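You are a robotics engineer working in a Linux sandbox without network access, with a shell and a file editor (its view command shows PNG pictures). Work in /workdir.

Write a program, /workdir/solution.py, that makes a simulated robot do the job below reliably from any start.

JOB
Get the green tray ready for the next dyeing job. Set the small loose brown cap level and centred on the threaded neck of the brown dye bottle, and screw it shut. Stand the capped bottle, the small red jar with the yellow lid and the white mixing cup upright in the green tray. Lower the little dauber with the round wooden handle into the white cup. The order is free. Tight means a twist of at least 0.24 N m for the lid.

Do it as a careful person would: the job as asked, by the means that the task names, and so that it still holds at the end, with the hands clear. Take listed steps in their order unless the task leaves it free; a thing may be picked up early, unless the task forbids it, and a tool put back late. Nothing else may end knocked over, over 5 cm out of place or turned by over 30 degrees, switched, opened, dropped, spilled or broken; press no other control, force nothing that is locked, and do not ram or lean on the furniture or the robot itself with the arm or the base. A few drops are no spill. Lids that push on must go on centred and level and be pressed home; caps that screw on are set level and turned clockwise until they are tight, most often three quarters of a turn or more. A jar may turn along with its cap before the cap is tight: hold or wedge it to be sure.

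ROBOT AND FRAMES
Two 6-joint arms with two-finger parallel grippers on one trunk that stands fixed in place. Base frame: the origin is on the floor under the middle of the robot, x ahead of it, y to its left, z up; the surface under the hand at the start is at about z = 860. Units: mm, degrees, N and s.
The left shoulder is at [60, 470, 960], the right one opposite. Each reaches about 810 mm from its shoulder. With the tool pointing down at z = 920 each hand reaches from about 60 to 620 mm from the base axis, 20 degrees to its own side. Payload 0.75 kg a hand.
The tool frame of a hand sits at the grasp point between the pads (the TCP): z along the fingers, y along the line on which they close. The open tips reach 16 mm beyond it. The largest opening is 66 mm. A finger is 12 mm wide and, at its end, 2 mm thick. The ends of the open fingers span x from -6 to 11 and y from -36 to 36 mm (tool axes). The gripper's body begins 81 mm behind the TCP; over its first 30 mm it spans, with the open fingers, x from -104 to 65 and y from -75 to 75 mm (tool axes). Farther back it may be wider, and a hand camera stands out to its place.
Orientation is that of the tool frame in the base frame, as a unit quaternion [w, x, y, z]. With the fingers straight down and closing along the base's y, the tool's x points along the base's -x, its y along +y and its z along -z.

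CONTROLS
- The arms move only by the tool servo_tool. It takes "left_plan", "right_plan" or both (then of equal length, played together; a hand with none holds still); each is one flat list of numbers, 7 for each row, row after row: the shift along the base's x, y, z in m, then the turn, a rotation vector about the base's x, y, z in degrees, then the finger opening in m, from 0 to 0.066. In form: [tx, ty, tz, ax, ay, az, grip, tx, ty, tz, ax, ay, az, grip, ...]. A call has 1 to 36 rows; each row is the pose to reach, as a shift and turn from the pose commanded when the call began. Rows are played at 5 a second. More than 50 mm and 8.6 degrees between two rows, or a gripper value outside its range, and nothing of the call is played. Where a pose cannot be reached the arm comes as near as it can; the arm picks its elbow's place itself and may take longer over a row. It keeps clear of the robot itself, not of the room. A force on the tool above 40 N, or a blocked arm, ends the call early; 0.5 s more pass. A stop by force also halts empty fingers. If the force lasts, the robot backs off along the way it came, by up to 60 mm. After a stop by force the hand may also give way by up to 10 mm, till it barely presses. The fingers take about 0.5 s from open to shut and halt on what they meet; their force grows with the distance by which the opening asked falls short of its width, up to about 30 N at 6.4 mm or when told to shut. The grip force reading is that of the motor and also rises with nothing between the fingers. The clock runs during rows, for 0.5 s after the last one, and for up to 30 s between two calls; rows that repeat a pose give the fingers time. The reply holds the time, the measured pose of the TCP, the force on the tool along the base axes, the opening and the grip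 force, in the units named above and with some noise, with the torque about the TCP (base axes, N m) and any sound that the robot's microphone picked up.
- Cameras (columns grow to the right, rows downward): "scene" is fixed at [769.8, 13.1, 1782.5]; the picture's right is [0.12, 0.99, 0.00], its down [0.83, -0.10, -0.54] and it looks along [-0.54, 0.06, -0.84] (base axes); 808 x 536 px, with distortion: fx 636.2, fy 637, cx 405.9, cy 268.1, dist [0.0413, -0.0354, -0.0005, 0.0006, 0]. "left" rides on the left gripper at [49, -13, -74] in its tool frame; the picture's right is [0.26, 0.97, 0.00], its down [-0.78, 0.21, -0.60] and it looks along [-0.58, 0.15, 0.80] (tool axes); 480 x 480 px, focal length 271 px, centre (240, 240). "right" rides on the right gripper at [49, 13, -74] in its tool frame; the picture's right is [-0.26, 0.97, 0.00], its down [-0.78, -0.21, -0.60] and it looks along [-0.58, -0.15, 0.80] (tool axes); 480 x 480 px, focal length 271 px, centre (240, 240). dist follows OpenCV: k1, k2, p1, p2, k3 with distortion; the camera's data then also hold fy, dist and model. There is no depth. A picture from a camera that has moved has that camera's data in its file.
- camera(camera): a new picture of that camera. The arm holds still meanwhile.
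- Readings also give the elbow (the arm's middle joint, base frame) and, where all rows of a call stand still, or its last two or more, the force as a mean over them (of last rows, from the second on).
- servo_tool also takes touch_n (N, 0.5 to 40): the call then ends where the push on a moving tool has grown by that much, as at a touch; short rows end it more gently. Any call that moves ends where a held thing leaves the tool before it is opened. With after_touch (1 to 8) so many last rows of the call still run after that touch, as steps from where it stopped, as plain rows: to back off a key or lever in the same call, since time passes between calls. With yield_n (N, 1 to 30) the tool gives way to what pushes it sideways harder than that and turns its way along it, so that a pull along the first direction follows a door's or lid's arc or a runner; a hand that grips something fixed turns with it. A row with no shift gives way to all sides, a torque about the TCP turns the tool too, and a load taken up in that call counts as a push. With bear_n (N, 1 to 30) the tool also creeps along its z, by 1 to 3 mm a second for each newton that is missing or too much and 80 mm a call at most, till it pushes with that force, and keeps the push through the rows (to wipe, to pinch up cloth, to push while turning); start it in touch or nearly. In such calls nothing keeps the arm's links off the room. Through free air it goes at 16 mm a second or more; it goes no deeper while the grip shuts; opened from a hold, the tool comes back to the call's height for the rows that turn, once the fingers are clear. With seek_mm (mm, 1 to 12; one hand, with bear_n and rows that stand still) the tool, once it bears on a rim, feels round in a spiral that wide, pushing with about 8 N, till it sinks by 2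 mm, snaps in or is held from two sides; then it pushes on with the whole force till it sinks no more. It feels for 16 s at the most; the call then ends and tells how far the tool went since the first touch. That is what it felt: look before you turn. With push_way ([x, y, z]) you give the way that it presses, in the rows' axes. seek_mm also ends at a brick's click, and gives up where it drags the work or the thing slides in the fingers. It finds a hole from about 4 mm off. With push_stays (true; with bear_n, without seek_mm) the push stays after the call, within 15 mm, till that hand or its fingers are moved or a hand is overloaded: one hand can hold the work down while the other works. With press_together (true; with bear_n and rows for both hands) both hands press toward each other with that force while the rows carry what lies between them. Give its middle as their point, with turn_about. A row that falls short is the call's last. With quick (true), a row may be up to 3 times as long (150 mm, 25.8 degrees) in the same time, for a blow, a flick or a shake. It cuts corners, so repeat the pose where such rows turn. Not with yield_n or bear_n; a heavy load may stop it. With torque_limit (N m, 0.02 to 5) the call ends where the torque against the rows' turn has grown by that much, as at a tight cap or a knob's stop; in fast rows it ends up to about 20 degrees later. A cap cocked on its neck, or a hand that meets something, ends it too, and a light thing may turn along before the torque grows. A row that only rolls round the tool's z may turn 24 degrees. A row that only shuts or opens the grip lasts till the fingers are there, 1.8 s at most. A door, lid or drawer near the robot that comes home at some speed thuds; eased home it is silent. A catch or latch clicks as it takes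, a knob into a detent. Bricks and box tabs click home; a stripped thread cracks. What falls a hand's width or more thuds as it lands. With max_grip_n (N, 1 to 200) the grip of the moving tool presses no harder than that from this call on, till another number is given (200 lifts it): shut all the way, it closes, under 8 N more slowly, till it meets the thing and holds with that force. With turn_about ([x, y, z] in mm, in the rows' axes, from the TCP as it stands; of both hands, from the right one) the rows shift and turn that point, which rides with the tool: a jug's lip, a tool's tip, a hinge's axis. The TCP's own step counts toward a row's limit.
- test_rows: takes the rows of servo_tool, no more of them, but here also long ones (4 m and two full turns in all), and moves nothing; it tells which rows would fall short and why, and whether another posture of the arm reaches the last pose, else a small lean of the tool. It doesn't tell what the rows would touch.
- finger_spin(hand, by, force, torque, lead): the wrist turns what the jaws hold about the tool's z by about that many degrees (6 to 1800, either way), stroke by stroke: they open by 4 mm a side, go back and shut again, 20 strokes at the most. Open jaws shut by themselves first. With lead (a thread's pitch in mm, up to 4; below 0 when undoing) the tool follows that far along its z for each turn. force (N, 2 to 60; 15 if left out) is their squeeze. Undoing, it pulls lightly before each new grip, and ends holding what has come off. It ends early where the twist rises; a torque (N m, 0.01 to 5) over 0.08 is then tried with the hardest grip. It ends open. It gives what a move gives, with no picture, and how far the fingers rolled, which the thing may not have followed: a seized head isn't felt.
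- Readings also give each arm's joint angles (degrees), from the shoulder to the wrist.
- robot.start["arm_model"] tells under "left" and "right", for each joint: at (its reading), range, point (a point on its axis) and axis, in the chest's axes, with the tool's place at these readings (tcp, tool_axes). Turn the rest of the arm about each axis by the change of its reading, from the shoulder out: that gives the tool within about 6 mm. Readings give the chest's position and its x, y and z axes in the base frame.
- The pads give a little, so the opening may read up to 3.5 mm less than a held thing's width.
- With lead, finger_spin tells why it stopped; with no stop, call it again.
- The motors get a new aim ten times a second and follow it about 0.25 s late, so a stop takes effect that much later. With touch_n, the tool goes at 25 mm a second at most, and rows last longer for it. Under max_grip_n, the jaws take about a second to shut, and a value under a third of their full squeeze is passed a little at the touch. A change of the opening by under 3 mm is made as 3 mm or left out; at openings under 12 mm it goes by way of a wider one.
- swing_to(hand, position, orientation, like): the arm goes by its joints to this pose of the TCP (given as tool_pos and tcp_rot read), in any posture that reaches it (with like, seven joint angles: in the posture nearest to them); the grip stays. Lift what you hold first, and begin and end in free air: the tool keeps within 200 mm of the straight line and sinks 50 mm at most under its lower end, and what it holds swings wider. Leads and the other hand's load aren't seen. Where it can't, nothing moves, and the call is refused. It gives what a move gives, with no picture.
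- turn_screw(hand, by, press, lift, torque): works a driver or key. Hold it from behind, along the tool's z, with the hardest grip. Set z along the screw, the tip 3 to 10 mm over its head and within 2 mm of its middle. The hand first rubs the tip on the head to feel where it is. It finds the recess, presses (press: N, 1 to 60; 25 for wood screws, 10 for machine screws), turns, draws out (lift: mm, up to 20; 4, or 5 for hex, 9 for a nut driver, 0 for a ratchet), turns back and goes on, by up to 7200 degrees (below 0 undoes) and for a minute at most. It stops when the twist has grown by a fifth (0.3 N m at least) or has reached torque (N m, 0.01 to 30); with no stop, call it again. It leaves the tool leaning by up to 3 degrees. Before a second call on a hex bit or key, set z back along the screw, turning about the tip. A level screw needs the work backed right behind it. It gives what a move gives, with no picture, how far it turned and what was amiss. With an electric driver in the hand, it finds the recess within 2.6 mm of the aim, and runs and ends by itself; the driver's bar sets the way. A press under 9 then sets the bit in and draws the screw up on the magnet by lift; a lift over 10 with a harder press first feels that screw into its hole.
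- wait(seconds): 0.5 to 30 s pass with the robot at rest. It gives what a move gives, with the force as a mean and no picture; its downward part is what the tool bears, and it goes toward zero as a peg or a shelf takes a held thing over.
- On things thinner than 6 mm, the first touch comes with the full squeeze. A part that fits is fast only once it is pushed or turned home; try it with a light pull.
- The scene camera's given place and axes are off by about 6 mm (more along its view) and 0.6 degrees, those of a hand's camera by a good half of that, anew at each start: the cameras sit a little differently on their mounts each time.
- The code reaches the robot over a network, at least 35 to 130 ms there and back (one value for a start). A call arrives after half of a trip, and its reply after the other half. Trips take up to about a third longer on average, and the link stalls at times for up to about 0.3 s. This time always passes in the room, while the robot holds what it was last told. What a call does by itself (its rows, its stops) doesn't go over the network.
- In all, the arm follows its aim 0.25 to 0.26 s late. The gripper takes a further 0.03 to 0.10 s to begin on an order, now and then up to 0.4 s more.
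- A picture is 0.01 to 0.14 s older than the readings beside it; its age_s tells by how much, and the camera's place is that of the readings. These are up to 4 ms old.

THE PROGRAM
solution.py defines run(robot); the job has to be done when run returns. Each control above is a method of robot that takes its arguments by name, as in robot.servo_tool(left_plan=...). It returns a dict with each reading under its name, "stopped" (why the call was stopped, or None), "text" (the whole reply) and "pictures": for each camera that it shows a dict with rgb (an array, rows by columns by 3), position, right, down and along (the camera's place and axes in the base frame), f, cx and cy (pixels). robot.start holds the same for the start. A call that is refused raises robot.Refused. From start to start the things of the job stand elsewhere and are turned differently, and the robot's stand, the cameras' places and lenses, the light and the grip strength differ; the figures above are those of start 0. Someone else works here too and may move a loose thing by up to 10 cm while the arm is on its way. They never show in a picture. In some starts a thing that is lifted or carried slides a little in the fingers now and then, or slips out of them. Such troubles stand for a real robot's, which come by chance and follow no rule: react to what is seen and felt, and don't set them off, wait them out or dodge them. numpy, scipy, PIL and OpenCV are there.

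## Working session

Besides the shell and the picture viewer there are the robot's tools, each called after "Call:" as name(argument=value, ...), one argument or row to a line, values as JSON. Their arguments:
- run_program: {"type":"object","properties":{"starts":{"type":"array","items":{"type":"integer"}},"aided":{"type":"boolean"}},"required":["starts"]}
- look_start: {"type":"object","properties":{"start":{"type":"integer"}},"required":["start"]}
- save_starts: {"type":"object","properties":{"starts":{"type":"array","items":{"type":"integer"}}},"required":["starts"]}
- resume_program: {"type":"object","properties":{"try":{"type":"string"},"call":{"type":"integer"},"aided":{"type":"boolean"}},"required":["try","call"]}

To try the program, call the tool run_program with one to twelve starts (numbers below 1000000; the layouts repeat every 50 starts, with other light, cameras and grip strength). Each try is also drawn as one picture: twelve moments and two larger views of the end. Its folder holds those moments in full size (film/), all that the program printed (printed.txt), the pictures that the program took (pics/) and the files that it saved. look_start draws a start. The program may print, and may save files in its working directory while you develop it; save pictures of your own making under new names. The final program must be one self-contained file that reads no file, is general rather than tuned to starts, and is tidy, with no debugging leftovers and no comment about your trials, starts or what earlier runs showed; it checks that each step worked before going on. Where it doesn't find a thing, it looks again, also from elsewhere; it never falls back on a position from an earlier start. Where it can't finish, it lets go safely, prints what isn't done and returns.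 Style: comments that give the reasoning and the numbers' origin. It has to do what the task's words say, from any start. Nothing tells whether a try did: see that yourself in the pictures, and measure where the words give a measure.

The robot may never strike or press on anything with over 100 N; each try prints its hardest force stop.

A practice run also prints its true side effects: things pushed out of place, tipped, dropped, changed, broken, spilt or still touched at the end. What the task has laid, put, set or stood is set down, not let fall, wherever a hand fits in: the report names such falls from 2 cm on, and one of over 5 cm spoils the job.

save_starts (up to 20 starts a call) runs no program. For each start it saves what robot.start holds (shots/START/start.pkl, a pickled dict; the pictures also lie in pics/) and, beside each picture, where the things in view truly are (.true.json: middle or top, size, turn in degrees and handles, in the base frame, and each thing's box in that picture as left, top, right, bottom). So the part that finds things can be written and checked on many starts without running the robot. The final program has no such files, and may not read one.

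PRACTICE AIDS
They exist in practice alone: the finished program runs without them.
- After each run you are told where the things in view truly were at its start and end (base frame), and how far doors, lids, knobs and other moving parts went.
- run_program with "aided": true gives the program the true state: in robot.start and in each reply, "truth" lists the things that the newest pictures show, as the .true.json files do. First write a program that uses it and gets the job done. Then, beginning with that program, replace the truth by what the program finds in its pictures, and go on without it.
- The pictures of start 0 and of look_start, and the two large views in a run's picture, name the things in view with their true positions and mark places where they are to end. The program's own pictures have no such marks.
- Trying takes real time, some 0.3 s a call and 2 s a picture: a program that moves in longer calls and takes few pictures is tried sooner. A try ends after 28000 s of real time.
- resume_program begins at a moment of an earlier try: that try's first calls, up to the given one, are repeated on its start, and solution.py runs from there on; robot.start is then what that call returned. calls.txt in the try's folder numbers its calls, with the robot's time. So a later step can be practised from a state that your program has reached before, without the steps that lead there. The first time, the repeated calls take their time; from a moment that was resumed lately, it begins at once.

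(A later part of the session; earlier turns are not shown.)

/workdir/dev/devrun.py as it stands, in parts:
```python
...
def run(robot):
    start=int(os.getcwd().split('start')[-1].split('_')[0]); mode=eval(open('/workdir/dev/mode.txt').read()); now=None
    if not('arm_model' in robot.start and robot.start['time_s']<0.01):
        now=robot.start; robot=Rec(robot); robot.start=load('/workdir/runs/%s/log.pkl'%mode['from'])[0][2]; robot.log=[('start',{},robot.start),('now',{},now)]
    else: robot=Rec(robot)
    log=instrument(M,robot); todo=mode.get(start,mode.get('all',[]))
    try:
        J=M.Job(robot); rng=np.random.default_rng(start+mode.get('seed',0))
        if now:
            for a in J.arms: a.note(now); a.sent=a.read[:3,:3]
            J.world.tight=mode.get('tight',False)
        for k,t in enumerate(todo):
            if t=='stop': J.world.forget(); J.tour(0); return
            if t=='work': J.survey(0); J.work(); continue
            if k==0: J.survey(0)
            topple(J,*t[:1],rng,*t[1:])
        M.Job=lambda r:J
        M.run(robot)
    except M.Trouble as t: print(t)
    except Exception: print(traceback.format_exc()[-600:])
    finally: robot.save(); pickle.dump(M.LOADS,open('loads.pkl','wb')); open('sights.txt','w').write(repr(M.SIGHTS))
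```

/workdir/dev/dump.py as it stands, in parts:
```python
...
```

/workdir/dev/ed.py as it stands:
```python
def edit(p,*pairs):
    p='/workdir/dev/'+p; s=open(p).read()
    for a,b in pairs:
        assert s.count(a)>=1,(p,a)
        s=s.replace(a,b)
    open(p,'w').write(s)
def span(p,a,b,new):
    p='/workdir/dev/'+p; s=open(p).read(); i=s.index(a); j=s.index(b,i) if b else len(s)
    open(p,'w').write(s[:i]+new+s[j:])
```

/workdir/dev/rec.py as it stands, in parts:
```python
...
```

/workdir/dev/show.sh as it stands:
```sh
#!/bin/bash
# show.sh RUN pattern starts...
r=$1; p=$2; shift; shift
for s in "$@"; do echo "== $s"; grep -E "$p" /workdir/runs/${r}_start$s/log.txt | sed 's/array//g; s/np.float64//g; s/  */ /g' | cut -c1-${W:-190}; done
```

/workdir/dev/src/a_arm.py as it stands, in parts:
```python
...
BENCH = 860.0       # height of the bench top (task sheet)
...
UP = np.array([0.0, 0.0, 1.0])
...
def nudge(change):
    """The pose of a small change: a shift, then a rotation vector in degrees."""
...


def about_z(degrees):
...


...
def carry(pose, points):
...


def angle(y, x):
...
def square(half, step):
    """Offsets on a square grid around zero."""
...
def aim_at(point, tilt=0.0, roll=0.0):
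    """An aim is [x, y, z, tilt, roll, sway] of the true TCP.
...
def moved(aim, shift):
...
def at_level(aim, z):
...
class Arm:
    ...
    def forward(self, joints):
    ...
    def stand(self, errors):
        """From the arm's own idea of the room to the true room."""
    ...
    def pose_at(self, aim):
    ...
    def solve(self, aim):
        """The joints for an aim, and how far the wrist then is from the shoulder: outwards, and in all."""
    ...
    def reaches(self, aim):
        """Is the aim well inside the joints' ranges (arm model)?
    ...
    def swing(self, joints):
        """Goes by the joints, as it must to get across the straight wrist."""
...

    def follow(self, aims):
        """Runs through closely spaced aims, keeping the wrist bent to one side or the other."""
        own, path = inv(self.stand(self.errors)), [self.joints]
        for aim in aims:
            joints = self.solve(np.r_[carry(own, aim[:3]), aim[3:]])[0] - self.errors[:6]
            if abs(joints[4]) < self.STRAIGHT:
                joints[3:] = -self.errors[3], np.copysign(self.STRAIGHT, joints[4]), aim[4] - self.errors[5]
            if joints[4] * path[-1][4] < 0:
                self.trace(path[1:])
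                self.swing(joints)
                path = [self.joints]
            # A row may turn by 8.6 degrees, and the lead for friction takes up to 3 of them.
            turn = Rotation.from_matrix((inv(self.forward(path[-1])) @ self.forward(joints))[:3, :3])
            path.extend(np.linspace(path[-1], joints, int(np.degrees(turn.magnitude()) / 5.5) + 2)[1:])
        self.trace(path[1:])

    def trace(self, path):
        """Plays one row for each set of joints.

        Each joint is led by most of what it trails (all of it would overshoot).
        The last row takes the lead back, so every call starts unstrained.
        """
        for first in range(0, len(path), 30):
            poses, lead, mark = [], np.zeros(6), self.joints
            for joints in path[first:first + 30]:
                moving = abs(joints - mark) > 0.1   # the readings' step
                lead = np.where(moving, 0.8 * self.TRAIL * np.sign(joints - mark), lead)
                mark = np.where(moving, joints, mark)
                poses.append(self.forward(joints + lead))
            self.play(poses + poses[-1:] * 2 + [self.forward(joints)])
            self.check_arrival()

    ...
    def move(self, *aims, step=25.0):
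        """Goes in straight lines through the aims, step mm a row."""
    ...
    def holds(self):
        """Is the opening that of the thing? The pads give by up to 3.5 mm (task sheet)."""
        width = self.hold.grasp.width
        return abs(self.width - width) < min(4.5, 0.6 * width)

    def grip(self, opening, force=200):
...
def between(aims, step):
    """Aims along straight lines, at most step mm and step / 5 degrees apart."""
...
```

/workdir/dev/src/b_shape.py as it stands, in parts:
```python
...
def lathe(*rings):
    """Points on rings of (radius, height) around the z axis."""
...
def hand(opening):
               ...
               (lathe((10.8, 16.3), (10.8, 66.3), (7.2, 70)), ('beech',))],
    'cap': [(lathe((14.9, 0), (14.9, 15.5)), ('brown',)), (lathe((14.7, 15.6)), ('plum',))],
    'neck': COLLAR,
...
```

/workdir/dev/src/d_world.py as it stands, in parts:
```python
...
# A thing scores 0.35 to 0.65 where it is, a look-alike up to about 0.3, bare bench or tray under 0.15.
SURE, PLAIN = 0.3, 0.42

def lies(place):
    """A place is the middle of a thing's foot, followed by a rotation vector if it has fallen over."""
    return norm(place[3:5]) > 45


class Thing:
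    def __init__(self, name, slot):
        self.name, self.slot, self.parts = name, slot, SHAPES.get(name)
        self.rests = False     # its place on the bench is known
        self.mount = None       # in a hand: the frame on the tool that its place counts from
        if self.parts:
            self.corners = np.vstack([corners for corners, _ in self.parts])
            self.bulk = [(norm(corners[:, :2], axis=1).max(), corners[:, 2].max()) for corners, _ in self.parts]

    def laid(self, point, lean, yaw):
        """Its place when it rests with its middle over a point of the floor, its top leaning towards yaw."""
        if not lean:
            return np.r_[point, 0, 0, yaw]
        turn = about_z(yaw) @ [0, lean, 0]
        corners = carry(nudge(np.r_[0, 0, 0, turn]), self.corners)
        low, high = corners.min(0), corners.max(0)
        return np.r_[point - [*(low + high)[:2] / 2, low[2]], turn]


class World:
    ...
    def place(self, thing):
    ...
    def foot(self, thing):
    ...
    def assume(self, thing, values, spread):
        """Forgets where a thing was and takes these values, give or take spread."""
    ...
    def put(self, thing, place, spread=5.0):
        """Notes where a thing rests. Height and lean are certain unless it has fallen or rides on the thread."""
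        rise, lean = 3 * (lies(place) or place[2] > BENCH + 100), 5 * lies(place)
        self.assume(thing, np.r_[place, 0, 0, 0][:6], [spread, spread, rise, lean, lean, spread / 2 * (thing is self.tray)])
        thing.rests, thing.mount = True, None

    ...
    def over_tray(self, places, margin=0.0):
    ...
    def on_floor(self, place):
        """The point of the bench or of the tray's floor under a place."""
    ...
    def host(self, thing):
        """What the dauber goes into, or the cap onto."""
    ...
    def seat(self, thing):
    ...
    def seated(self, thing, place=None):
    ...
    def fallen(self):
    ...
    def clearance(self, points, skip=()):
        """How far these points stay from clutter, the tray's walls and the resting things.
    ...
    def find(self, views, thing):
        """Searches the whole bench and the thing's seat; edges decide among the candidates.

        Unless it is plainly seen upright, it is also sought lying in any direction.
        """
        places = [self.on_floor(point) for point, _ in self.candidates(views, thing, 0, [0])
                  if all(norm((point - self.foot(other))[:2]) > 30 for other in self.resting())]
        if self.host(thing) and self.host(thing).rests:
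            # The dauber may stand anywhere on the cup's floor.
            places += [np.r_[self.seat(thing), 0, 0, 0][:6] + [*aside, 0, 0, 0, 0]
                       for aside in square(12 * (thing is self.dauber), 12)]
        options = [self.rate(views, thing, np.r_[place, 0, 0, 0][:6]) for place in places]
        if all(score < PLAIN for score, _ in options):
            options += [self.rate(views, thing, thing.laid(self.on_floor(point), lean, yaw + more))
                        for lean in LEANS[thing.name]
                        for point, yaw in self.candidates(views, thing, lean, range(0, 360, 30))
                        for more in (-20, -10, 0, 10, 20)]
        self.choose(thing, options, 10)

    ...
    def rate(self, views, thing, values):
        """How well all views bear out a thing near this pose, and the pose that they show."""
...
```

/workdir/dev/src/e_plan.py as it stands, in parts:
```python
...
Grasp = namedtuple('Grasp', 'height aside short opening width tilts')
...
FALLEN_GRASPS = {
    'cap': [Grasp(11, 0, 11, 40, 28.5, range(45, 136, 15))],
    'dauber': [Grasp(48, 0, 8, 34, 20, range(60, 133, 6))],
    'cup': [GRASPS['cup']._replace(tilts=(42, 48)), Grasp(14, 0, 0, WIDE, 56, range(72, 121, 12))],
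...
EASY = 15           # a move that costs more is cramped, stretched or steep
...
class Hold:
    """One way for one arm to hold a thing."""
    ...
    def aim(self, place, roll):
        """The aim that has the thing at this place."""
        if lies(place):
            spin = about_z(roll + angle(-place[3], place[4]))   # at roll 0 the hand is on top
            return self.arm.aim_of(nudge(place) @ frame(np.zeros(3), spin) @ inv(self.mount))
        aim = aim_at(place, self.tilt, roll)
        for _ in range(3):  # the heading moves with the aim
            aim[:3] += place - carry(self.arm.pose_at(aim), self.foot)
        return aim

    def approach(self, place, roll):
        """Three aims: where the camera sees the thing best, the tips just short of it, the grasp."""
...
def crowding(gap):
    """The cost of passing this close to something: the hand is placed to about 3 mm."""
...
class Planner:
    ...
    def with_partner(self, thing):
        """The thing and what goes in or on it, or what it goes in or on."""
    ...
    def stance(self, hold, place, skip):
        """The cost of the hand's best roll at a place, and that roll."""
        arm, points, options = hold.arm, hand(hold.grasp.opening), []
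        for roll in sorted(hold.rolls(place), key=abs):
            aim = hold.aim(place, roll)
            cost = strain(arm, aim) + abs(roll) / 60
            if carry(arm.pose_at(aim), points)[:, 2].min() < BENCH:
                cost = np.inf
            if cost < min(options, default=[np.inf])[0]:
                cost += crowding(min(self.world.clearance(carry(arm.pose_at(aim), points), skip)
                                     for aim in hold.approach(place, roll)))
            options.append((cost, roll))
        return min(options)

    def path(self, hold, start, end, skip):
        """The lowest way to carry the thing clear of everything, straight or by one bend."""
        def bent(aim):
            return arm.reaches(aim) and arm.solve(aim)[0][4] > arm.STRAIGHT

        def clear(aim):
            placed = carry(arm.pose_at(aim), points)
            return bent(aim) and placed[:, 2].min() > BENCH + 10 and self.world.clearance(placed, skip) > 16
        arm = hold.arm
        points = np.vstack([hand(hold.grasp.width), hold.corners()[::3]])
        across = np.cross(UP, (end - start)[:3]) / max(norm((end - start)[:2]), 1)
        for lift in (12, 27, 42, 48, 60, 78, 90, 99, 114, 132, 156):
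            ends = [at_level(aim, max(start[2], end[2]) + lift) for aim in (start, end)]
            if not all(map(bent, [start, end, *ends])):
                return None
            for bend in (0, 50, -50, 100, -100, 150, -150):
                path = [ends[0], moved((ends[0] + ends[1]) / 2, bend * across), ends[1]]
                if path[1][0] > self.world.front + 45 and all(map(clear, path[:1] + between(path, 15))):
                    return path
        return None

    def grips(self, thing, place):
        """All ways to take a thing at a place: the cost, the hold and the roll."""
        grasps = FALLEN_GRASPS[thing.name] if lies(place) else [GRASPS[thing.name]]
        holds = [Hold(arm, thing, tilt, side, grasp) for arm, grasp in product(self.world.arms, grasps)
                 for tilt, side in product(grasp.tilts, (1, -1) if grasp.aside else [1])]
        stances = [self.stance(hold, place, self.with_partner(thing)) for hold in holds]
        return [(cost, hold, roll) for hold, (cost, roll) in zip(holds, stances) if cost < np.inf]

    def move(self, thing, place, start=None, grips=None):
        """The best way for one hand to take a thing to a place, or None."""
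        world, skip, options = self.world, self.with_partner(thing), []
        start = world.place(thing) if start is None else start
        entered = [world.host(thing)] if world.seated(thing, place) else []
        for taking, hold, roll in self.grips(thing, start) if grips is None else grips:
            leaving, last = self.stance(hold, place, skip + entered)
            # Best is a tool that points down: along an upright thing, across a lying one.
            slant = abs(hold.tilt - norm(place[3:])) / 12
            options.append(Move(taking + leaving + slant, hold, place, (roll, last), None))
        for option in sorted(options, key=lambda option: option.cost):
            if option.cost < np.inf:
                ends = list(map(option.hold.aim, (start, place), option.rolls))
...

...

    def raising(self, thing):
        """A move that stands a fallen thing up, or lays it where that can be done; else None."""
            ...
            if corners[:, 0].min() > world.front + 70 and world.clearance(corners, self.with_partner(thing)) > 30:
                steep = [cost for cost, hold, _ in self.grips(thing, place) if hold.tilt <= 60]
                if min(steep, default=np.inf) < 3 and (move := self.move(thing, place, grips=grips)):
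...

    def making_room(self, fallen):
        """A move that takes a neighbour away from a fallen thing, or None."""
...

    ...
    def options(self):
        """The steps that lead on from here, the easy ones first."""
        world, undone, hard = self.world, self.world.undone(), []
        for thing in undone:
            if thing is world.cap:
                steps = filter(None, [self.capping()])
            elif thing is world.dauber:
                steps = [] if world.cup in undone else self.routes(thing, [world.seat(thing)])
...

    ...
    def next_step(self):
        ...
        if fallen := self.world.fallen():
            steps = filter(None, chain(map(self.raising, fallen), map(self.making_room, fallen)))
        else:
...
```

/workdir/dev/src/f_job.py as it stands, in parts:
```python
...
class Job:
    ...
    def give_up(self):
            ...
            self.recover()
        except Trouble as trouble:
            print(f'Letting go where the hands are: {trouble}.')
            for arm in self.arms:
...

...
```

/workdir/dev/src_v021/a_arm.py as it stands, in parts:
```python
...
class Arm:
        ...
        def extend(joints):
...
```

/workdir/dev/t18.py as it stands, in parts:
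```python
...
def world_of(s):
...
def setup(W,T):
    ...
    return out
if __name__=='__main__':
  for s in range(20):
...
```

```bash
cd /workdir/dev; cat > /tmp/e.py <<'EOF'
from ed import *
edit('src/d_world.py',("""        self.assume(thing, np.r_[place, 0, 0, 0][:6], [spread, spread, rise, lean, lean, spread / 2 * (thing is self.tray)])
""","""        self.assume(thing, in_full(place), [spread, spread, rise, lean, lean, spread / 2 * (thing is self.tray)])
"""),("class Thing:\n","def in_full(place):\n    return np.r_[place, 0, 0, 0][:6]\n\n\nclass Thing:\n"),
("""            places += [np.r_[self.seat(thing), 0, 0, 0][:6] + [*aside, 0, 0, 0, 0]
                       for aside in square(12 * (thing is self.dauber), 12)]
""","""            places += [moved(self.seat(thing), [*aside, 0]) for aside in square(12 * (thing is self.dauber), 12)]
"""),("self.rate(views, thing, np.r_[place, 0, 0, 0][:6])","self.rate(views, thing, in_full(place))"),("0.3, 0.42","0.3, 0.45"))
edit('src/e_plan.py',("spin = about_z(roll + angle(-place[3], place[4]))   # at roll 0 the hand is on top","spin = about_z(roll + angle(-place[3], place[4]) + 180 * (self.tilt < 0))   # at roll 0 it is on top"),
("""        holds = [Hold(arm, thing, tilt, side, grasp) for arm, grasp in product(self.world.arms, grasps)
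                 for tilt, side in product(grasp.tilts, (1, -1) if grasp.aside else [1])]
""","""        # With a negative tilt the hand is the other way round: its camera is at the thing's top end.
        holds = [Hold(arm, thing, tilt * way, side, grasp) for arm, grasp in product(self.world.arms, grasps)
                 for tilt, side, way in product(grasp.tilts, (1, -1)[:1 + bool(grasp.aside)], (1, -1)[:1 + lies(place)])]
"""),("abs(hold.tilt - norm(place[3:])) / 12","abs(abs(hold.tilt) - norm(place[3:])) / 12"),("if hold.tilt <= 60]","if 0 < hold.tilt <= 60]"))
edit('src/d_world.py',("    return norm(place[3:5]) > 45","    return bool(norm(place[3:5]) > 45)"))
edit('src/b_shape.py',("(lathe((14.7, 15.6)), ('plum',))","(lathe((14.7, 15.6)), ('plum', 'brown'))"))
EOF
./py /tmp/e.py; ./py lint.py; ./py t23.py 022_start7 | sed 's/array//g' | cut -c1-230 > o1.txt & N=1 ./py t22.py '020_start1[0-3]' | cut -c1-200; wait; cat o1.txt
```

```text
attr? set() name? set()
unused set() long [1118]
020_start10@25 tra 3 (0.00 0.00) cup 4 (0.62 0.20) jar 3 (0.50 0.25) bot 2 (0.41 0.23) dau 3 (0.49 0.16) cap 2 (0.57 0.22) fit [1.0, 1.0] 66s 
020_start11@25 tra 6 (0.00 0.00) cup 8 (0.56 0.28) jar 6 (0.48 0.27) bot 6 (0.45 0.21) dau 7 (0.51 0.10) cap 6 (0.58 0.21) fit [0.96, 0.98] 27s 
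020_start12@25 tra 2 (0.00 0.00) cup 1 (0.58 0.33) jar 2 (0.51 0.30) bot 2 (0.44 0.20) dau 1 (0.51 0.17) cap 1 (0.59 0.20) fit [1.0, 1.0] 62s 
020_start13@25 tra 2 (0.00 0.00) cup 2 (0.61 0.31) jar 1 (0.52 0.30) bot 1 (0.46 0.23) dau 1 (0.50 0.16) cap 1 (0.60 0.19) fit [1.0, 1.0] 28s 
022_start7
   cup up [0.23, 0.22] lying [0.63, 0.32] 33s
   jar up [0.3, 0.28] lying [0.49, 0.31] 64s
   bottle up [0.49, 0.17] lying [] 69s
   dauber up [0.14, 0.11] lying [0.44, 0.22] 96s
   cap up [0.21, 0.21] lying [0.3, 0.2] 112s
the cap is not found
   cup [ 351.9 -454.7  893.1] [ 352. -455.  892.] [ 29.8 -78.4   0. ] 84.0
   jar [481.4 306.3 885.7] [482. 307. 885.] [-34.  -83.4  -0. ] 90.0
   bottle [309.5 146.1 924. ] [310. 148. 924.] [] 0.0
   dauber [348.1 -56.6 875.1] [348. -55. 875.] [-10.9  94.7  -0. ] 95.0
  step cup ('cup', 'right', 42, (0, 0), ([ 395., -300.,  860.]), 7, ([ 340.9, -494.2,  964. ,   38.9,  160.3,  -16.8]), ([-24.5, -29.2, 146.7,  46.9,  40.6, 103.9])) 1s
  step jar ('jar', 'left', -48, (12, 0), ([355., 280., 860.]), 8, ([478.7, 307.5, 935. ,  42.6,  -7.4,   9.6]), ([-15.2,   2.9, 123.2, -48.7,  18.2,  44.4])) 0s
  step dauber ('dauber', 'right', 114, (0, 0), ([ 395.5, -280.5,  880.4,  -69.3,  -69.3,    0. ]), 5, ([358.4, -55.4, 929.5,  12.8,  46.1,  13.7]), ([ 60. ,  25.5,  81.3, -16.8,  62.9,  59.8])) 1s
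```

```bash
cd /workdir/dev; cat > /tmp/e.py <<'EOF'
from ed import *
edit('src/e_plan.py',("""        holds = [Hold(arm, thing, tilt * way, side, grasp) for arm, grasp in product(self.world.arms, grasps)
                 for tilt, side, way in product(grasp.tilts, (1, -1)[:1 + bool(grasp.aside)], (1, -1)[:1 + lies(place)])]
""","""        holds = [Hold(arm, thing, tilt * way, side, grasp)
                 for arm, grasp, way in product(self.world.arms, grasps, (1, -1) if lies(place) else [1])
                 for tilt, side in product(grasp.tilts, (1, -1) if grasp.aside else [1])]
"""))
EOF
./py /tmp/e.py; ./py lint.py; echo "{'from':'021_start17', 2:[('dauber',60)], 8:[('cup',50)], 9:[('jar',50,70)], 12:['work',('bottle',30,35)]}" > mode.txt
```

```text
attr? set() name? set()
unused set() long []
```

Call:
resume_program(
  try="021_start17",
  call=101,
  aided=true,
)

```text
start 17: the program ran to its end; ended at 2271 s after 660 calls; force stops 0; side effects: none; picture: runs/023_start17/film.png
truly, at the start (base frame, mm): leather dye bottle middle [379.0, 241.0, 924.0], turned -92.0 degrees; finished work tray top [432.0, 50.0, 863.0], turned 90.0 degrees; shoe cream jar middle [600.0, 343.0, 890.0], turned -90.0 degrees; mixing cup middle [357.0, -148.0, 898.0], turned -76.0 degrees; polish dauber middle [302.0, 25.0, 895.0], turned 80.0 degrees; lid middle [287.0, 150.0, 868.0], turned 90.0 degrees; finished work tray middle [432.0, 50.0, 872.0], turned 90.0 degrees; polish tin middle [547.0, -105.0, 872.0], turned -25.0 degrees; polish tin middle [547.0, -20.0, 872.0], turned -61.0 degrees; open polish tin middle [557.0, 180.0, 867.0], turned -90.0 degrees; polish drawer middle [435.0, 216.0, 740.0], slid to 0.0 (shut 0.0, open 336.0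); brush drawer middle [435.0, -253.0, 740.0], slid to 0.0 (shut 0.0, open 336.0)
truly, at the end (base frame, mm): leather dye bottle middle [379.0, 241.0, 924.0], turned -92.0 degrees; finished work tray top [432.0, 50.0, 863.0], turned 90.0 degrees; shoe cream jar middle [432.0, 51.0, 894.0], turned -121.0 degrees; mixing cup middle [434.0, -33.0, 902.0], turned -81.0 degrees; polish dauber middle [546.0, -288.0, 875.0], turned 68.0 degrees; lid middle [287.0, 150.0, 868.0], turned 90.0 degrees
truly, parts that move: polish drawer slides from 0 (shut) to 336 (open) mm: 0 at the start, 0 to 0 on the way, 0 at the end; brush drawer slides from 0 (shut) to 336 (open) mm: 0 at the start, 0 to 0 on the way, 0 at the end; sealer timer dial turns from 0 (shut) to 180 (open) degrees: 0 at the start, 0 to 0 on the way, 0 at the end; foil stamper switch turns from 0 (shut) to 70 (open) degrees: 0 at the start, 0 to 0 on the way, 0 at the end; foil stamper ram slides from 0 (shut) to 40 (open) mm: 0 at the start, 0 to 0 on the way, 0 at the end; dye drawer slides from 0 (shut) to 336 (open) mm: 0 at the start, 0 to 0 on the way, 0 at the end; heel tip drawer slides from 0 (shut) to 336 (open) mm: 0 at the start, 0 to 0 on the way, 0 at the end; meter crank turns from 0 (shut) to 360 (open) degrees: 0 at the start, 0 to 0 on the way, 0 at the end
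Looking again: the right arm did not arrive: stopped in row 5 (right hand): the held thing left the tool; the commanded pose is now the measured one.
Not done: dauber, cap, bottle
```

Call:
run_program(
  starts=[2,8,9,12],
  aided=true,
)

```text
start 2: the program ran to its end; ended at 1372 s after 364 calls; force stops 0; side effects: polish dauber was dropped, not set down; picture: runs/024_start2/film.png
truly, at the start (base frame, mm): leather dye bottle middle [349.0, 99.0, 924.0], turned -65.0 degrees; finished work tray top [405.0, -143.0, 863.0], turned 90.0 degrees; shoe cream jar middle [517.0, 77.0, 890.0], turned 58.0 degrees; mixing cup middle [270.0, -202.0, 898.0], turned 75.0 degrees; polish dauber middle [259.0, -113.0, 895.0], turned -55.0 degrees; lid middle [260.0, -43.0, 868.0], turned 90.0 degrees; finished work tray middle [405.0, -143.0, 872.0], turned 90.0 degrees; polish tin middle [520.0, -213.0, 872.0], turned -61.0 degrees; open polish tin middle [530.0, -13.0, 867.0], turned -90.0 degrees; polish tin middle [520.0, -298.0, 872.0], turned -25.0 degrees; polish drawer middle [385.0, 116.0, 740.0], slid to 0.0 (shut 0.0, open 336.0); brush drawer middle [385.0, -353.0, 740.0], slid to 0.0 (shut 0.0, open 336.0)
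truly, at the end (base frame, mm): leather dye bottle middle [349.0, 99.0, 924.0], turned -65.0 degrees; finished work tray top [405.0, -143.0, 863.0], turned 90.0 degrees; shoe cream jar middle [517.0, 77.0, 890.0], turned 58.0 degrees; mixing cup middle [270.0, -202.0, 898.0], turned 75.0 degrees; polish dauber middle [486.0, -144.0, 875.0], turned 171.0 degrees; polish tin middle [520.0, -298.0, 872.0], turned -25.0 degrees; polish tin middle [520.0, -215.0, 872.0], turned -60.0 degrees; finished work tray middle [405.0, -143.0, 872.0], turned 90.0 degrees
truly, parts that move: polish drawer slides from 0 (shut) to 336 (open) mm: 0 at the start, 0 to 0 on the way, 0 at the end; brush drawer slides from 0 (shut) to 336 (open) mm: 0 at the start, 0 to 0 on the way, 0 at the end; sealer timer dial turns from 0 (shut) to 180 (open) degrees: 0 at the start, 0 to 0 on the way, 0 at the end; dye drawer slides from 0 (shut) to 336 (open) mm: 0 at the start, 0 to 0 on the way, 0 at the end; sealer arm turns from 0 (shut) to 38 (open) degrees: -0 at the start, -0 to -0 on the way, -0 at the end; buckle drawer slides from 0 (shut) to 336 (open) mm: 0 at the start, 0 to 0 on the way, 0 at the end
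Looking again: no hand has room to go on.
Looking again: no hand has room to go on.
Looking again: no hand has room to go on.
Looking again: no hand has room to go on.
Looking again: no hand has room to go on.
Looking again: no hand has room to go on.
Looking again: no hand has room to go on.
Looking again: no hand has room to go on.
Looking again: no hand has room to go on.
Looking again: no hand has room to go on.
Looking again: no hand has room to go on.
Looking again: no hand has room to go on.
Looking again: no hand has room to go on.
Looking again: no hand has room to go on.
Not done: jar, cup, dauber, cap, bottle

start 8: the program ran to its end; ended at 108 s after 33 calls; force stops 0; side effects: dye cup is still touched; picture: runs/024_start8/film.png
truly, at the start (base frame, mm): leather dye bottle middle [421.0, 54.0, 924.0], turned -75.0 degrees; finished work tray top [455.0, -261.0, 863.0], turned 90.0 degrees; shoe cream jar middle [549.0, 86.0, 890.0], turned -165.0 degrees; mixing cup middle [304.0, -330.0, 898.0], turned 150.0 degrees; polish dauber middle [303.0, -234.0, 895.0], turned -5.0 degrees; finished work tray middle [455.0, -261.0, 872.0], turned 90.0 degrees; lid middle [310.0, -161.0, 868.0], turned 90.0 degrees; polish tin middle [570.0, -331.0, 872.0], turned -61.0 degrees; dusty shoe middle [601.0, 570.0, 902.0], turned -86.0 degrees; polish tin middle [570.0, -416.0, 872.0], turned -25.0 degrees; buckle drawer middle [435.0, 485.0, 740.0], slid to 0.0 (shut 0.0, open 336.0); open polish tin middle [580.0, -131.0, 867.0], turned -90.0 degrees; brush drawer middle [435.0, -453.0, 740.0], slid to 0.0 (shut 0.0, open 336.0); button pack middle [720.0, -381.0, 863.0], turned -91.0 degrees; button pack middle [720.0, -286.0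, 863.0], turned -92.0 degrees; stiffened felt disc middle [735.0, 586.0, 861.0], turned -90.0 degrees
truly, at the end (base frame, mm): leather dye bottle middle [421.0, 54.0, 924.0], turned -75.0 degrees; finished work tray top [455.0, -261.0, 863.0], turned 90.0 degrees; shoe cream jar middle [549.0, 86.0, 890.0], turned -165.0 degrees; mixing cup middle [302.0, -335.0, 898.0], turned 151.0 degrees; polish dauber middle [303.0, -234.0, 895.0], turned -5.0 degrees; finished work tray middle [455.0, -261.0, 872.0], turned 90.0 degrees; lid middle [310.0, -161.0, 868.0], turned 90.0 degrees; brush drawer middle [435.0, -453.0, 740.0], slid to 0.0 (shut 0.0, open 336.0); polish tin middle [570.0, -331.0, 872.0], turned -61.0 degrees; polish tin middle [570.0, -416.0, 872.0], turned -25.0 degrees; heel tip drawer middle [435.0, -453.0, 625.0], slid to 0.0 (shut 0.0, open 336.0); open polish tin middle [580.0, -131.0, 867.0], turned -90.0 degrees; dusty shoe middle [601.0, 570.0, 902.0], turned -86.0 degrees; button pack middle [720.0, -381.0, 863.0], turned -91.0 degrees; button pack middle [720.0, -286.0, 863.0], turned -92.0 degrees; buckle drawer middle [435.0, 485.0, 740.0], slid to 0.0 (shut 0.0, open 336.0)
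truly, parts that move: buckle drawer slides from 0 (shut) to 336 (open) mm: 0 at the start, 0 to 0 on the way, 0 at the end; brush drawer slides from 0 (shut) to 336 (open) mm: 0 at the start, 0 to 0 on the way, 0 at the end; polish drawer slides from 0 (shut) to 336 (open) mm: 0 at the start, 0 to 0 on the way, 0 at the end; heel tip drawer slides from 0 (shut) to 336 (open) mm: 0 at the start, 0 to 0 on the way, 0 at the end
the fingers are 6 mm apart: they do not hold the cup

start 9: the program ran to its end; ended at 2031 s after 700 calls; force stops 0; side effects: none; picture: runs/024_start9/film.png
truly, at the start (base frame, mm): leather dye bottle middle [346.0, -21.0, 924.0], turned -147.0 degrees; finished work tray top [405.0, -226.0, 863.0], turned 90.0 degrees; shoe cream jar middle [344.0, 73.0, 890.0], turned 163.0 degrees; mixing cup middle [238.0, -404.0, 898.0], turned -39.0 degrees; polish dauber middle [218.0, -274.0, 895.0], turned 11.0 degrees; finished work tray middle [405.0, -226.0, 872.0], turned 90.0 degrees; lid middle [260.0, -126.0, 868.0], turned 90.0 degrees; dusty shoe middle [551.0, 620.0, 902.0], turned -86.0 degrees; polish tin middle [520.0, -381.0, 872.0], turned -25.0 degrees; polish tin middle [520.0, -296.0, 872.0], turned -61.0 degrees
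truly, at the end (base frame, mm): leather dye bottle middle [275.0, -234.0, 924.0], turned -157.0 degrees; finished work tray top [405.0, -226.0, 863.0], turned 90.0 degrees; shoe cream jar middle [405.0, -224.0, 894.0], turned -173.0 degrees; mixing cup middle [404.0, -298.0, 902.0], turned -23.0 degrees; polish dauber middle [406.0, -296.0, 903.0], turned -13.0 degrees; lid middle [275.0, -234.0, 986.0], turned 123.0 degrees; polish tin middle [520.0, -381.0, 872.0], turned -25.0 degrees; finished work tray middle [405.0, -226.0, 872.0], turned 90.0 degrees; polish tin middle [520.0, -296.0, 872.0], turned -61.0 degrees
truly, parts that move: brush drawer slides from 0 (shut) to 336 (open) mm: 0 at the start, 0 to 0 on the way, 0 at the end; sealer timer dial turns from 0 (shut) to 180 (open) degrees: 0 at the start, 0 to 0 on the way, 0 at the end; sealer arm turns from 0 (shut) to 38 (open) degrees: -0 at the start, -0 to -0 on the way, -0 at the end; foil stamper switch turns from 0 (shut) to 70 (open) degrees: 0 at the start, 0 to 0 on the way, 0 at the end; heel tip drawer slides from 0 (shut) to 336 (open) mm: 0 at the start, 0 to 0 on the way, 0 at the end; polish drawer slides from 0 (shut) to 336 (open) mm: 0 at the start, 0 to 0 on the way, 0 at the end; dye drawer slides from 0 (shut) to 336 (open) mm: 0 at the start, 0 to 0 on the way, 0 at the end
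Looking again: the left arm refused a move: row 2 steps farther than a row can; nothing moved.
Looking again: the left arm refused a move: row 2 steps farther than a row can; nothing moved.
Looking again: the left arm refused a move: row 2 steps farther than a row can; nothing moved.
Looking again: the left arm refused a move: row 2 steps farther than a row can; nothing moved.
Looking again: the left arm refused a move: row 2 steps farther than a row can; nothing moved.
Looking again: the left arm refused a move: row 2 steps farther than a row can; nothing moved.
Looking again: the left arm refused a move: row 2 steps farther than a row can; nothing moved.
Looking again: the left arm refused a move: row 2 steps farther than a row can; nothing moved.
Looking again: the left arm refused a move: row 2 steps farther than a row can; nothing moved.
Looking again: the left arm refused a move: row 2 steps farther than a row can; nothing moved.
Looking again: the left arm refused a move: row 2 steps farther than a row can; nothing moved.
Looking again: the left arm refused a move: row 2 steps farther than a row can; nothing moved.
Not done: cap, bottle

start 12: the program ran to its end; ended at 405 s after 172 calls; force stops 0; side effects: none; picture: runs/024_start12/film.png
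truly, at the start (base frame, mm): leather dye bottle middle [456.0, 174.0, 924.0], turned 95.0 degrees; finished work tray top [455.0, -119.0, 863.0], turned 90.0 degrees; shoe cream jar middle [553.0, 118.0, 890.0], turned -129.0 degrees; mixing cup middle [316.0, -301.0, 898.0], turned 128.0 degrees; polish dauber middle [338.0, -141.0, 895.0], turned -104.0 degrees; lid middle [310.0, -19.0, 868.0], turned 90.0 degrees; finished work tray middle [455.0, -119.0, 872.0], turned 90.0 degrees; polish tin middle [570.0, -189.0, 872.0], turned -61.0 degrees; polish tin middle [570.0, -274.0, 872.0], turned -25.0 degrees; open polish tin middle [580.0, 11.0, 867.0], turned -90.0 degrees; polish drawer middle [435.0, 16.0, 740.0], slid to 0.0 (shut 0.0, open 336.0)
truly, at the end (base frame, mm): leather dye bottle middle [314.0, -137.0, 924.0], turned 58.0 degrees; finished work tray top [455.0, -119.0, 863.0], turned 90.0 degrees; shoe cream jar middle [553.0, 118.0, 890.0], turned -129.0 degrees; mixing cup middle [452.0, -192.0, 902.0], turned 138.0 degrees; polish dauber middle [454.0, -192.0, 903.0], turned -120.0 degrees; lid middle [314.0, -137.0, 984.0], turned 159.0 degrees; finished work tray middle [455.0, -119.0, 872.0], turned 90.0 degrees; polish tin middle [570.0, -189.0, 872.0], turned -61.0 degrees; open polish tin middle [580.0, 11.0, 867.0], turned -90.0 degrees; polish tin middle [570.0, -274.0, 872.0], turned -25.0 degrees; brush drawer middle [435.0, -453.0, 740.0], slid to 0.0 (shut 0.0, open 336.0); button pack middle [720.0, -49.0, 863.0], turned -91.0 degrees; button pack middle [720.0, -144.0, 863.0], turned -93.0 degrees
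truly, parts that move: polish drawer slides from 0 (shut) to 336 (open) mm: 0 at the start, 0 to 0 on the way, 0 at the end; buckle drawer slides from 0 (shut) to 336 (open) mm: 0 at the start, 0 to 0 on the way, 0 at the end; brush drawer slides from 0 (shut) to 336 (open) mm: 0 at the start, 0 to 0 on the way, 0 at the end; dye drawer slides from 0 (shut) to 336 (open) mm: 0 at the start, 0 to 0 on the way, 0 at the end; sealer timer dial turns from 0 (shut) to 180 (open) degrees: 0 at the start, 0 to 0 on the way, 0 at the end
Traceback (most recent call last):
  File "/workdir/dev/devrun.py", line 31, in run
    if t=='work': J.survey(0); J.work(); continue
                               ~~~~~~^^
  File "/workdir/dev/src/f_job.py", line 339, in work
    if not self.world.undone():
           ~~~~~~~~~~~~~~~~~^^
  File "/workdir/dev/src/d_world.py", line 145, in undone
    done += [thing for thing in [self.dauber] + [self.cap] * self.tight if self.seated(thing)]
                                                ~~~~~~~~~~~^~~~~~~~~~~~
TypeError: can't multiply sequence by non-int of type 'numpy.bool'
```

```bash
cd /workdir/dev; W=150 ./show.sh 023 'STEP|TROUBLE in (follow|look|check)|find dauber|lower|grip|look' 17 | head -34; ./py dump.py 023_start17 33 48 dauber | cut -c1-200
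```

```text
== 17
[25] find dauber True [304.7 -25.3 880.4 96.5 -17. 0. ] [301. -59. 875.] [0.43, 0.39]
[25] STEP ('dauber', 'right', 96, (0, 0), ([ 395.5, -200.5, 880.4, -69.3, -69.3, 0. ]), 1, (893.7052449736894))
[28] look ('dauber', ([305.2, -25.2, 878.3, 95.5, -13.6, 0. ]), ([301., -59., 875.]))
[32] look ('dauber', ([305.2, -25.2, 878.3, 95.5, -13.6, 0. ]), ([301., -59., 875.]))
[37] grip right (0,) 19.2 [298.8 -72.8 881.8 0.2 157. -0.4]
[48] lower [ 2.3 1.6 10.9 0.8 0.2 0.2] F [-11.2 -10.7 1.8] [ 376. -176. 875.]
[49] grip right (34,) 34.1 [ 365.2 -164.1 880. 1. -89.6 2.1]
[77] find dauber True [ 401.6 -198.7 880.3 -63. -75.1 0. ] [ 376. -176. 875.] [0.42, 0.42]
[77] STEP ('dauber', 'right', 96, (0, 0), ([ 415.5, -220.5, 880.4, -69.3, -69.3, 0. ]), 1, (893.7052449736894))
[80] look ('dauber', ([ 401. , -201.2, 876.6, -67.8, -69.5, -0. ]), ([ 376., -176., 875.]))
[83] look ('dauber', ([ 401. , -201.2, 876.6, -67.8, -69.5, -0. ]), ([ 376., -176., 875.]))
[85] grip right (0,) 19.2 [ 367.6 -168. 878. 0.2 -91.3 1. ]
[95] lower [ 0.7 0.3 8.2 0.5 0. -0. ] F [-1.4 -0.3 8.1] [ 392. -194. 875.]
[96] grip right (34,) 34.1 [ 382.5 -186.1 876.6 0.6 -93.6 2. ]
[124] find dauber True [ 413.8 -219.8 880.3 -75.1 -63. 0. ] [ 392. -194. 875.] [0.41, 0.39]
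[124] STEP ('dauber', 'right', 96, (0, 0), ([ 435.5, -240.5, 880.4, -69.3, -69.3, 0. ]), 1, (893.7052449736894))
[127] look ('dauber', ([ 415.1, -220.6, 876.6, -70.1, -66.6, 0. ]), ([ 392., -194., 875.]))
[131] look ('dauber', ([ 415.1, -220.6, 876.6, -70.1, -66.6, 0. ]), ([ 392., -194., 875.]))
[135] grip right (0,) 19.2 [ 383. -186.8 878.8 0.4 -92.1 0.7]
[144] lower [ 0.3 0.8 8.9 0.3 -0.3 -0.1] F [-6. -4.9 0.1] [ 411. -213. 875.]
[145] grip right (34,) 34.1 [ 401.9 -206.2 878.5 0.5 -97.7 1.9]
[173] find dauber True [ 434. -234.8 880.3 -63. -75.1 0. ] [ 411. -214. 875.] [0.4, 0.39]
[173] STEP ('dauber', 'right', 96, (0, 0), ([ 468.9, -240. , 880.4, -0. , -98. , 0. ]), 1, (893.7052449736894))
[176] look ('dauber', ([ 434.8, -238.7, 875.7, -67.2, -70. , -0. ]), ([ 411., -214., 875.]))
[179] look ('dauber', ([ 434.8, -238.7, 875.7, -67.2, -70. , -0. ]), ([ 411., -214., 875.]))
[182] grip right (0,) 19.2 [ 400.3 -205.6 877.9 0.3 -98.2 1. ]
[192] lower [ 0.8 0.7 7.7 0.4 0.1 -0. ] F [-5.5 -2.3 6.1] [ 436. -239. 875.]
[193] grip right (34,) 34.1 [ 421.9 -239.5 876.9 2. -147.5 1. ]
[221] find dauber True [ 468.5 -239.9 880.4 -0. -98. 0. ] [ 436. -239. 875.] [0.46, 0.39]
[221] STEP ('dauber', 'right', 96, (0, 0), ([ 508.9, -240. , 880.4, -0. , -98. , 0. ]), 1, (893.7052449736894))
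[224] look ('dauber', ([ 469.8, -241. , 877.2, 0.2, -96.6, 0. ]), ([ 436., -239., 875.]))
[227] look ('dauber', ([ 469.8, -241. , 877.2, 0.2, -96.6, 0. ]), ([ 436., -239., 875.]))
[229] grip right (0,) 19.2 [ 420.9 -241.8 879.9 0.5 -147.9 0.2]
33 r t320.3 [298.3, -73.8, 883.1] w 34.1 F [-3.8, -8.1, -2.0] M [0.39, -0.09, -0.01] [([301.0, -59.0, 875.0], 98, -25.0)]  
34 r t321.7 [298.5, -69.9, 883.1] w 34.1 F [-7.3, -11.0, -2.7] M [0.26, -0.27, 0.02] [([301.0, -59.0, 875.0], 98, -25.0)]  
35 r t323.3 [300.3, -69.4, 883.3] w 34.1 F [1.8, 2.8, 3.2] M [-0.36, 0.09, 0.03] [([301.0, -59.0, 875.0], 98, -25.0)]  
36 r t324.8 [299.1, -71.7, 883.2] w 34.1 F [-4.5, -7.7, 1.3] M [-0.23, 0.21, -0.04] [([301.0, -59.0, 875.0], 98, -25.0)]  
37 r t326.0 [300.0, -71.2, 883.8] w 19.2 F [-6.8, -9.7, 0.3] M [-0.03, -0.08, 0.01] [([302.0, -59.0, 876.0], 98, -25.0)]  
38 r t327.5 [298.0, -73.5, 886.0] w 19.2 F [0.7, 1.4, -3.4] M [-0.15, 0.07, -0.03] [([300.0, -61.0, 878.0], 98, -24.0)]  
39 r t334.7 [321.2, -102.7, 894.9] w 19.2 F [1.4, 3.1, -3.8] M [0.15, -0.22, 0.0] [([308.0, -101.0, 886.0], 96, 62.0)]  
40 r t338.4 [331.8, -118.7, 895.3] w 19.2 F [3.0, 2.5, -3.3] M [-0.03, -0.13, 0.04] [([319.0, -125.0, 887.0], 97, 94.0)]  
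41 r t345.6 [354.3, -153.4, 897.1] w 19.2 F [-1.1, -2.0, -4.5] M [0.2, -0.08, -0.03] [([358.0, -169.0, 889.0], 98, 174.0)]  
42 r t349.2 [363.8, -166.3, 896.4] w 19.2 F [-4.0, -5.6, -6.0] M [0.27, -0.21, 0.06] [([374.0, -178.0, 888.0], 100, -157.0)]  
43 r t351.1 [363.3, -163.3, 892.8] w 19.2 F [2.7, 5.6, -1.7] M [-0.15, 0.18, -0.05] [([374.0, -175.0, 885.0], 100, -155.0)]  
44 r t352.9 [362.3, -166.9, 889.7] w 19.2 F [-4.3, -4.0, -5.3] M [0.22, -0.27, 0.03] [([373.0, -179.0, 882.0], 100, -156.0)]  
45 r t354.8 [364.5, -163.9, 889.5] w 19.2 F [-8.0, -8.2, -1.7] M [0.26, -0.22, 0.01] [([375.0, -176.0, 882.0], 100, -155.0)]  
46 r t356.6 [361.8, -166.7, 883.9] w 19.2 F [-4.1, -4.1, -2.5] M [0.06, -0.03, -0.02] [([372.0, -179.0, 876.0], 100, -156.0)]  
47 r t358.5 [363.4, -165.9, 882.8] w 19.2 F [-3.2, -0.9, 2.2] M [-0.35, 0.18, -0.03] [([374.0, -178.0, 875.0], 98, -152.0)]  
48 r t360.3 [365.7, -163.8, 882.9] w 19.2 F [-11.2, -10.7, 1.8] M [0.22, -0.15, 0.01] [([376.0, -176.0, 875.0], 98, -152.0)]  
```

```bash
cd /workdir/dev; cat > /tmp/e.py <<'EOF'
from ed import *
A='src/a_arm.py'
span(A,"    def follow(","    def trace(",'''    def command_for(self, aim):
        """The joints to ask for. Near the straight wrist the tool tilts a few degrees more or less."""
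        aim = np.r_[carry(inv(self.stand(self.errors)), aim[:3]), aim[3:]]
        joints = self.solve(aim)[0] - self.errors[:6]
        side = np.copysign(1, joints[4])
        while side * joints[4] < self.STRAIGHT and abs(aim[3]) < 100:
            aim[3:] = aim[3] - side, aim[4], 0
            joints = self.solve(aim)[0] - self.errors[:6]
        return joints

    def follow(self, aims):
        """Runs through closely spaced aims."""
        path = [self.joints]
        for joints in map(self.command_for, aims):
            if joints[4] * path[-1][4] < 0:
                self.trace(path[1:])
                self.swing(joints)
                path = [self.joints]
            # A row may span 50 mm and 8.6 degrees, less what the lead for friction takes up.
            change = inv(self.forward(path[-1])) @ self.forward(joints)
            rows = max(np.degrees(Rotation.from_matrix(change[:3, :3]).magnitude()) / 5.5, norm(change[:3, 3]) / 32)
            path.extend(np.linspace(path[-1], joints, int(rows) + 2)[1:])
        self.trace(path[1:])

''')
edit(A,("""        width = self.hold.grasp.width
        return abs(self.width - width) < min(4.5, 0.6 * width)""","""        return self.width > 1.2 and abs(self.width - self.hold.grasp.width) < 5"""))
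edit('src/f_job.py',("step=35","step=30"),("""        except Trouble as trouble:
            print(f'Looking again""","""        except (Trouble, ValueError, cv2.error) as trouble:     # the last two: pictures that make no sense
            print(f'Looking again"""))
edit('src/d_world.py',("""        done += [thing for thing in [self.dauber] + [self.cap] * self.tight if self.seated(thing)]
""","""        done += filter(self.seated, [self.dauber, self.cap] if self.tight else [self.dauber])
"""))
P='src/e_plan.py'
edit(P,("Grasp(11, 0, 11, 40,","Grasp(11, 0, 11, 38,"),("Grasp(48, 0, 8, 34,","Grasp(48, 0, 8, 30,"),
("""                cost += crowding(min(self.world.clearance(carry(arm.pose_at(aim), points), skip)
                                     for aim in hold.approach(place, roll)))
""","""                gap = min(self.world.clearance(carry(arm.pose_at(aim), points), skip)
                          for aim in hold.approach(place, roll))
                # A lying thing often rests against something; a finger that wedges in rolls it aside.
                cost += crowding(gap + 6 * lies(place))
"""))
span(P,"    def path(","    def grips(",'''    def path(self, hold, start, end, skip):
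        """The lowest way to carry the thing clear of everything, straight or by one bend.

        An upright thing stays so only while the wrist keeps bent to one side.
        A fallen one first loses its roll and sway, and is then tilted up.
        """
        def feasible(aim):
            joints = arm.solve(aim)[0]
            return arm.reaches(aim) and (abs(joints[3]) < 75 if turning else joints[4] > arm.STRAIGHT)

        def clear(aim):
            placed = carry(arm.pose_at(aim), points)
            return feasible(aim) and placed[:, 2].min() > BENCH + 10 and self.world.clearance(placed, skip) > 16
        arm, turning = hold.arm, start[3] != end[3]
        points = np.vstack([hand(hold.grasp.width), hold.corners()[::3]])
        across = np.cross(UP, (end - start)[:3]) / max(norm((end - start)[:2]), 1)
        for lift in (12, 27, 42, 48, 60, 78, 90, 99, 114, 132, 156):
            ends = [at_level(aim, max(start[2], end[2]) + lift) for aim in (start, end)]
            if not all(map(feasible, [start, end, *ends])):
                return None
            middle = (ends[0] + ends[1]) / 2
            if turning and end[3] == hold.tilt:
                middle = aim_at(middle[:3], min(middle[3], 20))
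            for bend in (0, 50, -50, 100, -100, 150, -150):
                path = [ends[0], moved(middle, bend * across), ends[1]]
                if path[1][0] > self.world.front + 45 and all(map(clear, path[:1] + between(path, 15))):
                    return path
        return None

''')
span(P,"    def raising(","    def making_room(",'''    def standing_up(self, thing, start, spots):
        """Moves that stand a lying thing on one of the spots."""
        grips = [grip for grip in self.grips(thing, start) if abs(grip[1].tilt) < 75]
        return filter(None, (self.move(thing, spot, start, grips) for spot in spots))

    def raising(self, thing):
        """A move that stands a fallen thing up, or lays it where that is easy; else None."""
        world, start = self.world, self.world.place(thing)
        spots = sorted(self.spots(thing), key=lambda spot: norm(spot - start[:3]))[::3]
        if moves := list(islice(self.standing_up(thing, start, spots), 8)):
            return min(moves, key=lambda move: move.cost)
        grips = self.grips(thing, start)
        for spot, yaw in product(spots if grips else [], range(0, 360, 45)):
            place = thing.laid(spot, LEANS[thing.name][0], yaw)
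            corners = carry(nudge(place), thing.corners)
            # It is laid well back from the edge, since it may roll.
            if (corners[:, 0].min() > world.front + 70 and world.clearance(corners, self.with_partner(thing)) > 30
                    and (move := self.move(thing, place, grips=grips))
                    and any(onward.cost < EASY for onward in self.standing_up(thing, place, spots[:15]))):
                return move
        return None

''')
edit(P,("""        for thing in undone:
            if thing is world.cap:""","""        for thing in undone:
            if {thing, world.host(thing)} & set(world.fallen()):
                steps = []
            elif thing is world.cap:"""),
("steps = filter(None, chain(map(self.raising, fallen), map(self.making_room, fallen)))","steps = filter(None, chain(map(self.raising, fallen), map(self.making_room, fallen), self.options()))"))
EOF
./py /tmp/e.py; ./py lint.py
cat > t24.py <<'EOF'
"""offline: random fallen poses, how often can the planner stand the thing up?"""
from t18 import *
def trial(a):
    name,k=a; rng=np.random.default_rng(k); W,T=world_of(k%20); setup(W,T); P=Planner(W); th=getattr(W,name); here=W.foot(th).copy(); th.rests=False
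    if name=='bottle': W.put(W.bottle,here); W.put(W.cap,W.seat(W.cap)); W.bottle.rests=W.cap.rests=False
    for _ in range(500):
        p=here+(W.foot(W.tray)-here)*rng.uniform()+np.r_[rng.normal(0,50,2),0]; pl=th.laid(W.on_floor(p),LEANS[name][0],rng.uniform(0,360)); c=carry(nudge(pl),th.corners)
        if W.clearance(c)>0 and c[:,0].min()>W.front and len(set(W.over_tray(c)))==1: break
    W.put(th,pl); out=[]; t=time.time()
    if name=='bottle': W.put(W.cap,W.seat(W.cap))
    for _ in range(5):
        m=P.raising(th) or P.making_room(th)
        if not m: out.append('NONE'); break
        out.append('%s %s t%d c%.0f%s'%(m.hold.thing.name[:3],m.hold.arm.side[0],m.hold.tilt,m.cost,' lay'*lies(m.place))); W.put(m.hold.thing,m.place)
        if name=='bottle': W.put(W.cap,W.seat(W.cap))
        if not W.fallen(): break
    return name,k,not W.fallen(),'%s %s'%(pl,'tray'*int(W.over_tray(p))),out,round(time.time()-t)
if __name__=='__main__':
    from multiprocessing import Pool
    with Pool(2) as p:
        for name in sys.argv[2:]:
            R=p.map(trial,[(name,k) for k in range(int(sys.argv[1]))],1)
            print(name,'ok',sum(r[2] for r in R),'steps',np.bincount([len(r[4]) for r in R if r[2]]),'time',max(r[5] for r in R),[r[4] for r in R[:3]])
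            for r in R:
                if not r[2]: print('   ',*r[1:])
EOF
timeout 560 ./py t24.py 20 dauber jar cup bottle cap
```

```text
attr? set() name? set()
unused set() long []
dauber ok 20 steps [ 0 16  3  1] time 10 [['dau r t72 c9'], ['dau r t60 c8'], ['cup r t0 c1', 'dau r t-132 c12 lay', 'dau l t60 c10']]
jar ok 18 steps [ 0 13  5] time 6 [['jar r t60 c18'], ['jar l t48 c8'], ['jar l t48 c8']]
    11 False [595.  13. 886. -16.  89.   0.]  ['NONE'] 0
    12 False [568.  69. 886. -81.  39.   0.]  ['bot l t0 c1', 'NONE'] 0
cup ok 20 steps [ 0 19  1] time 6 [['cup r t-42 c7'], ['cup r t42 c6'], ['cup r t42 c6']]
bottle ok 18 steps [ 0 16  2] time 4 [['bot l t72 c13'], ['bot l t48 c8'], ['bot l t54 c13']]
    8 False [497.   2. 886. -90.  -4.   0.]  ['NONE'] 0
    12 False [488.  88. 886. -81.  39.   0.]  ['NONE'] 0
cap ok 19 steps [ 0  5 12  1  1] time 38 [['cap r t75 c4 lay', 'cap l t45 c5'], ['cap r t-90 c2 lay', 'cap l t45 c6'], ['cap r t75 c6 lay', 'cap r t45 c6']]
    15 False [ 392. -137.  878.  -25.   86.    0.] tray ['NONE'] 24
```

```bash
cd /workdir/dev; echo "{'from':'021_start17', 2:[('dauber',60)], 8:[('cup',50)], 9:[('jar',30,75)], 12:['work',('bottle',30,35)]}" > mode.txt; sed -i 's/if k==0: J.survey(0)/J.survey(0)/; s/if t==.work.: J.survey(0); J.work(); continue/if t=="work": M.Job=lambda r:J; M.run(robot); continue/' devrun.py; sed -n 22,40p devrun.py
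```

```text
    else: robot=Rec(robot)
    log=instrument(M,robot); todo=mode.get(start,mode.get('all',[]))
    try:
        J=M.Job(robot); rng=np.random.default_rng(start+mode.get('seed',0))
        if now:
            for a in J.arms: a.note(now); a.sent=a.read[:3,:3]
            J.world.tight=mode.get('tight',False)
        for k,t in enumerate(todo):
            if t=='stop': J.world.forget(); J.tour(0); return
            if t=="work": M.Job=lambda r:J; M.run(robot); continue
            J.survey(0)
            topple(J,*t[:1],rng,*t[1:])
        M.Job=lambda r:J
        M.run(robot)
    except M.Trouble as t: print(t)
    except Exception: print(traceback.format_exc()[-600:])
    finally: robot.save(); pickle.dump(M.LOADS,open('loads.pkl','wb')); open('sights.txt','w').write(repr(M.SIGHTS))
```

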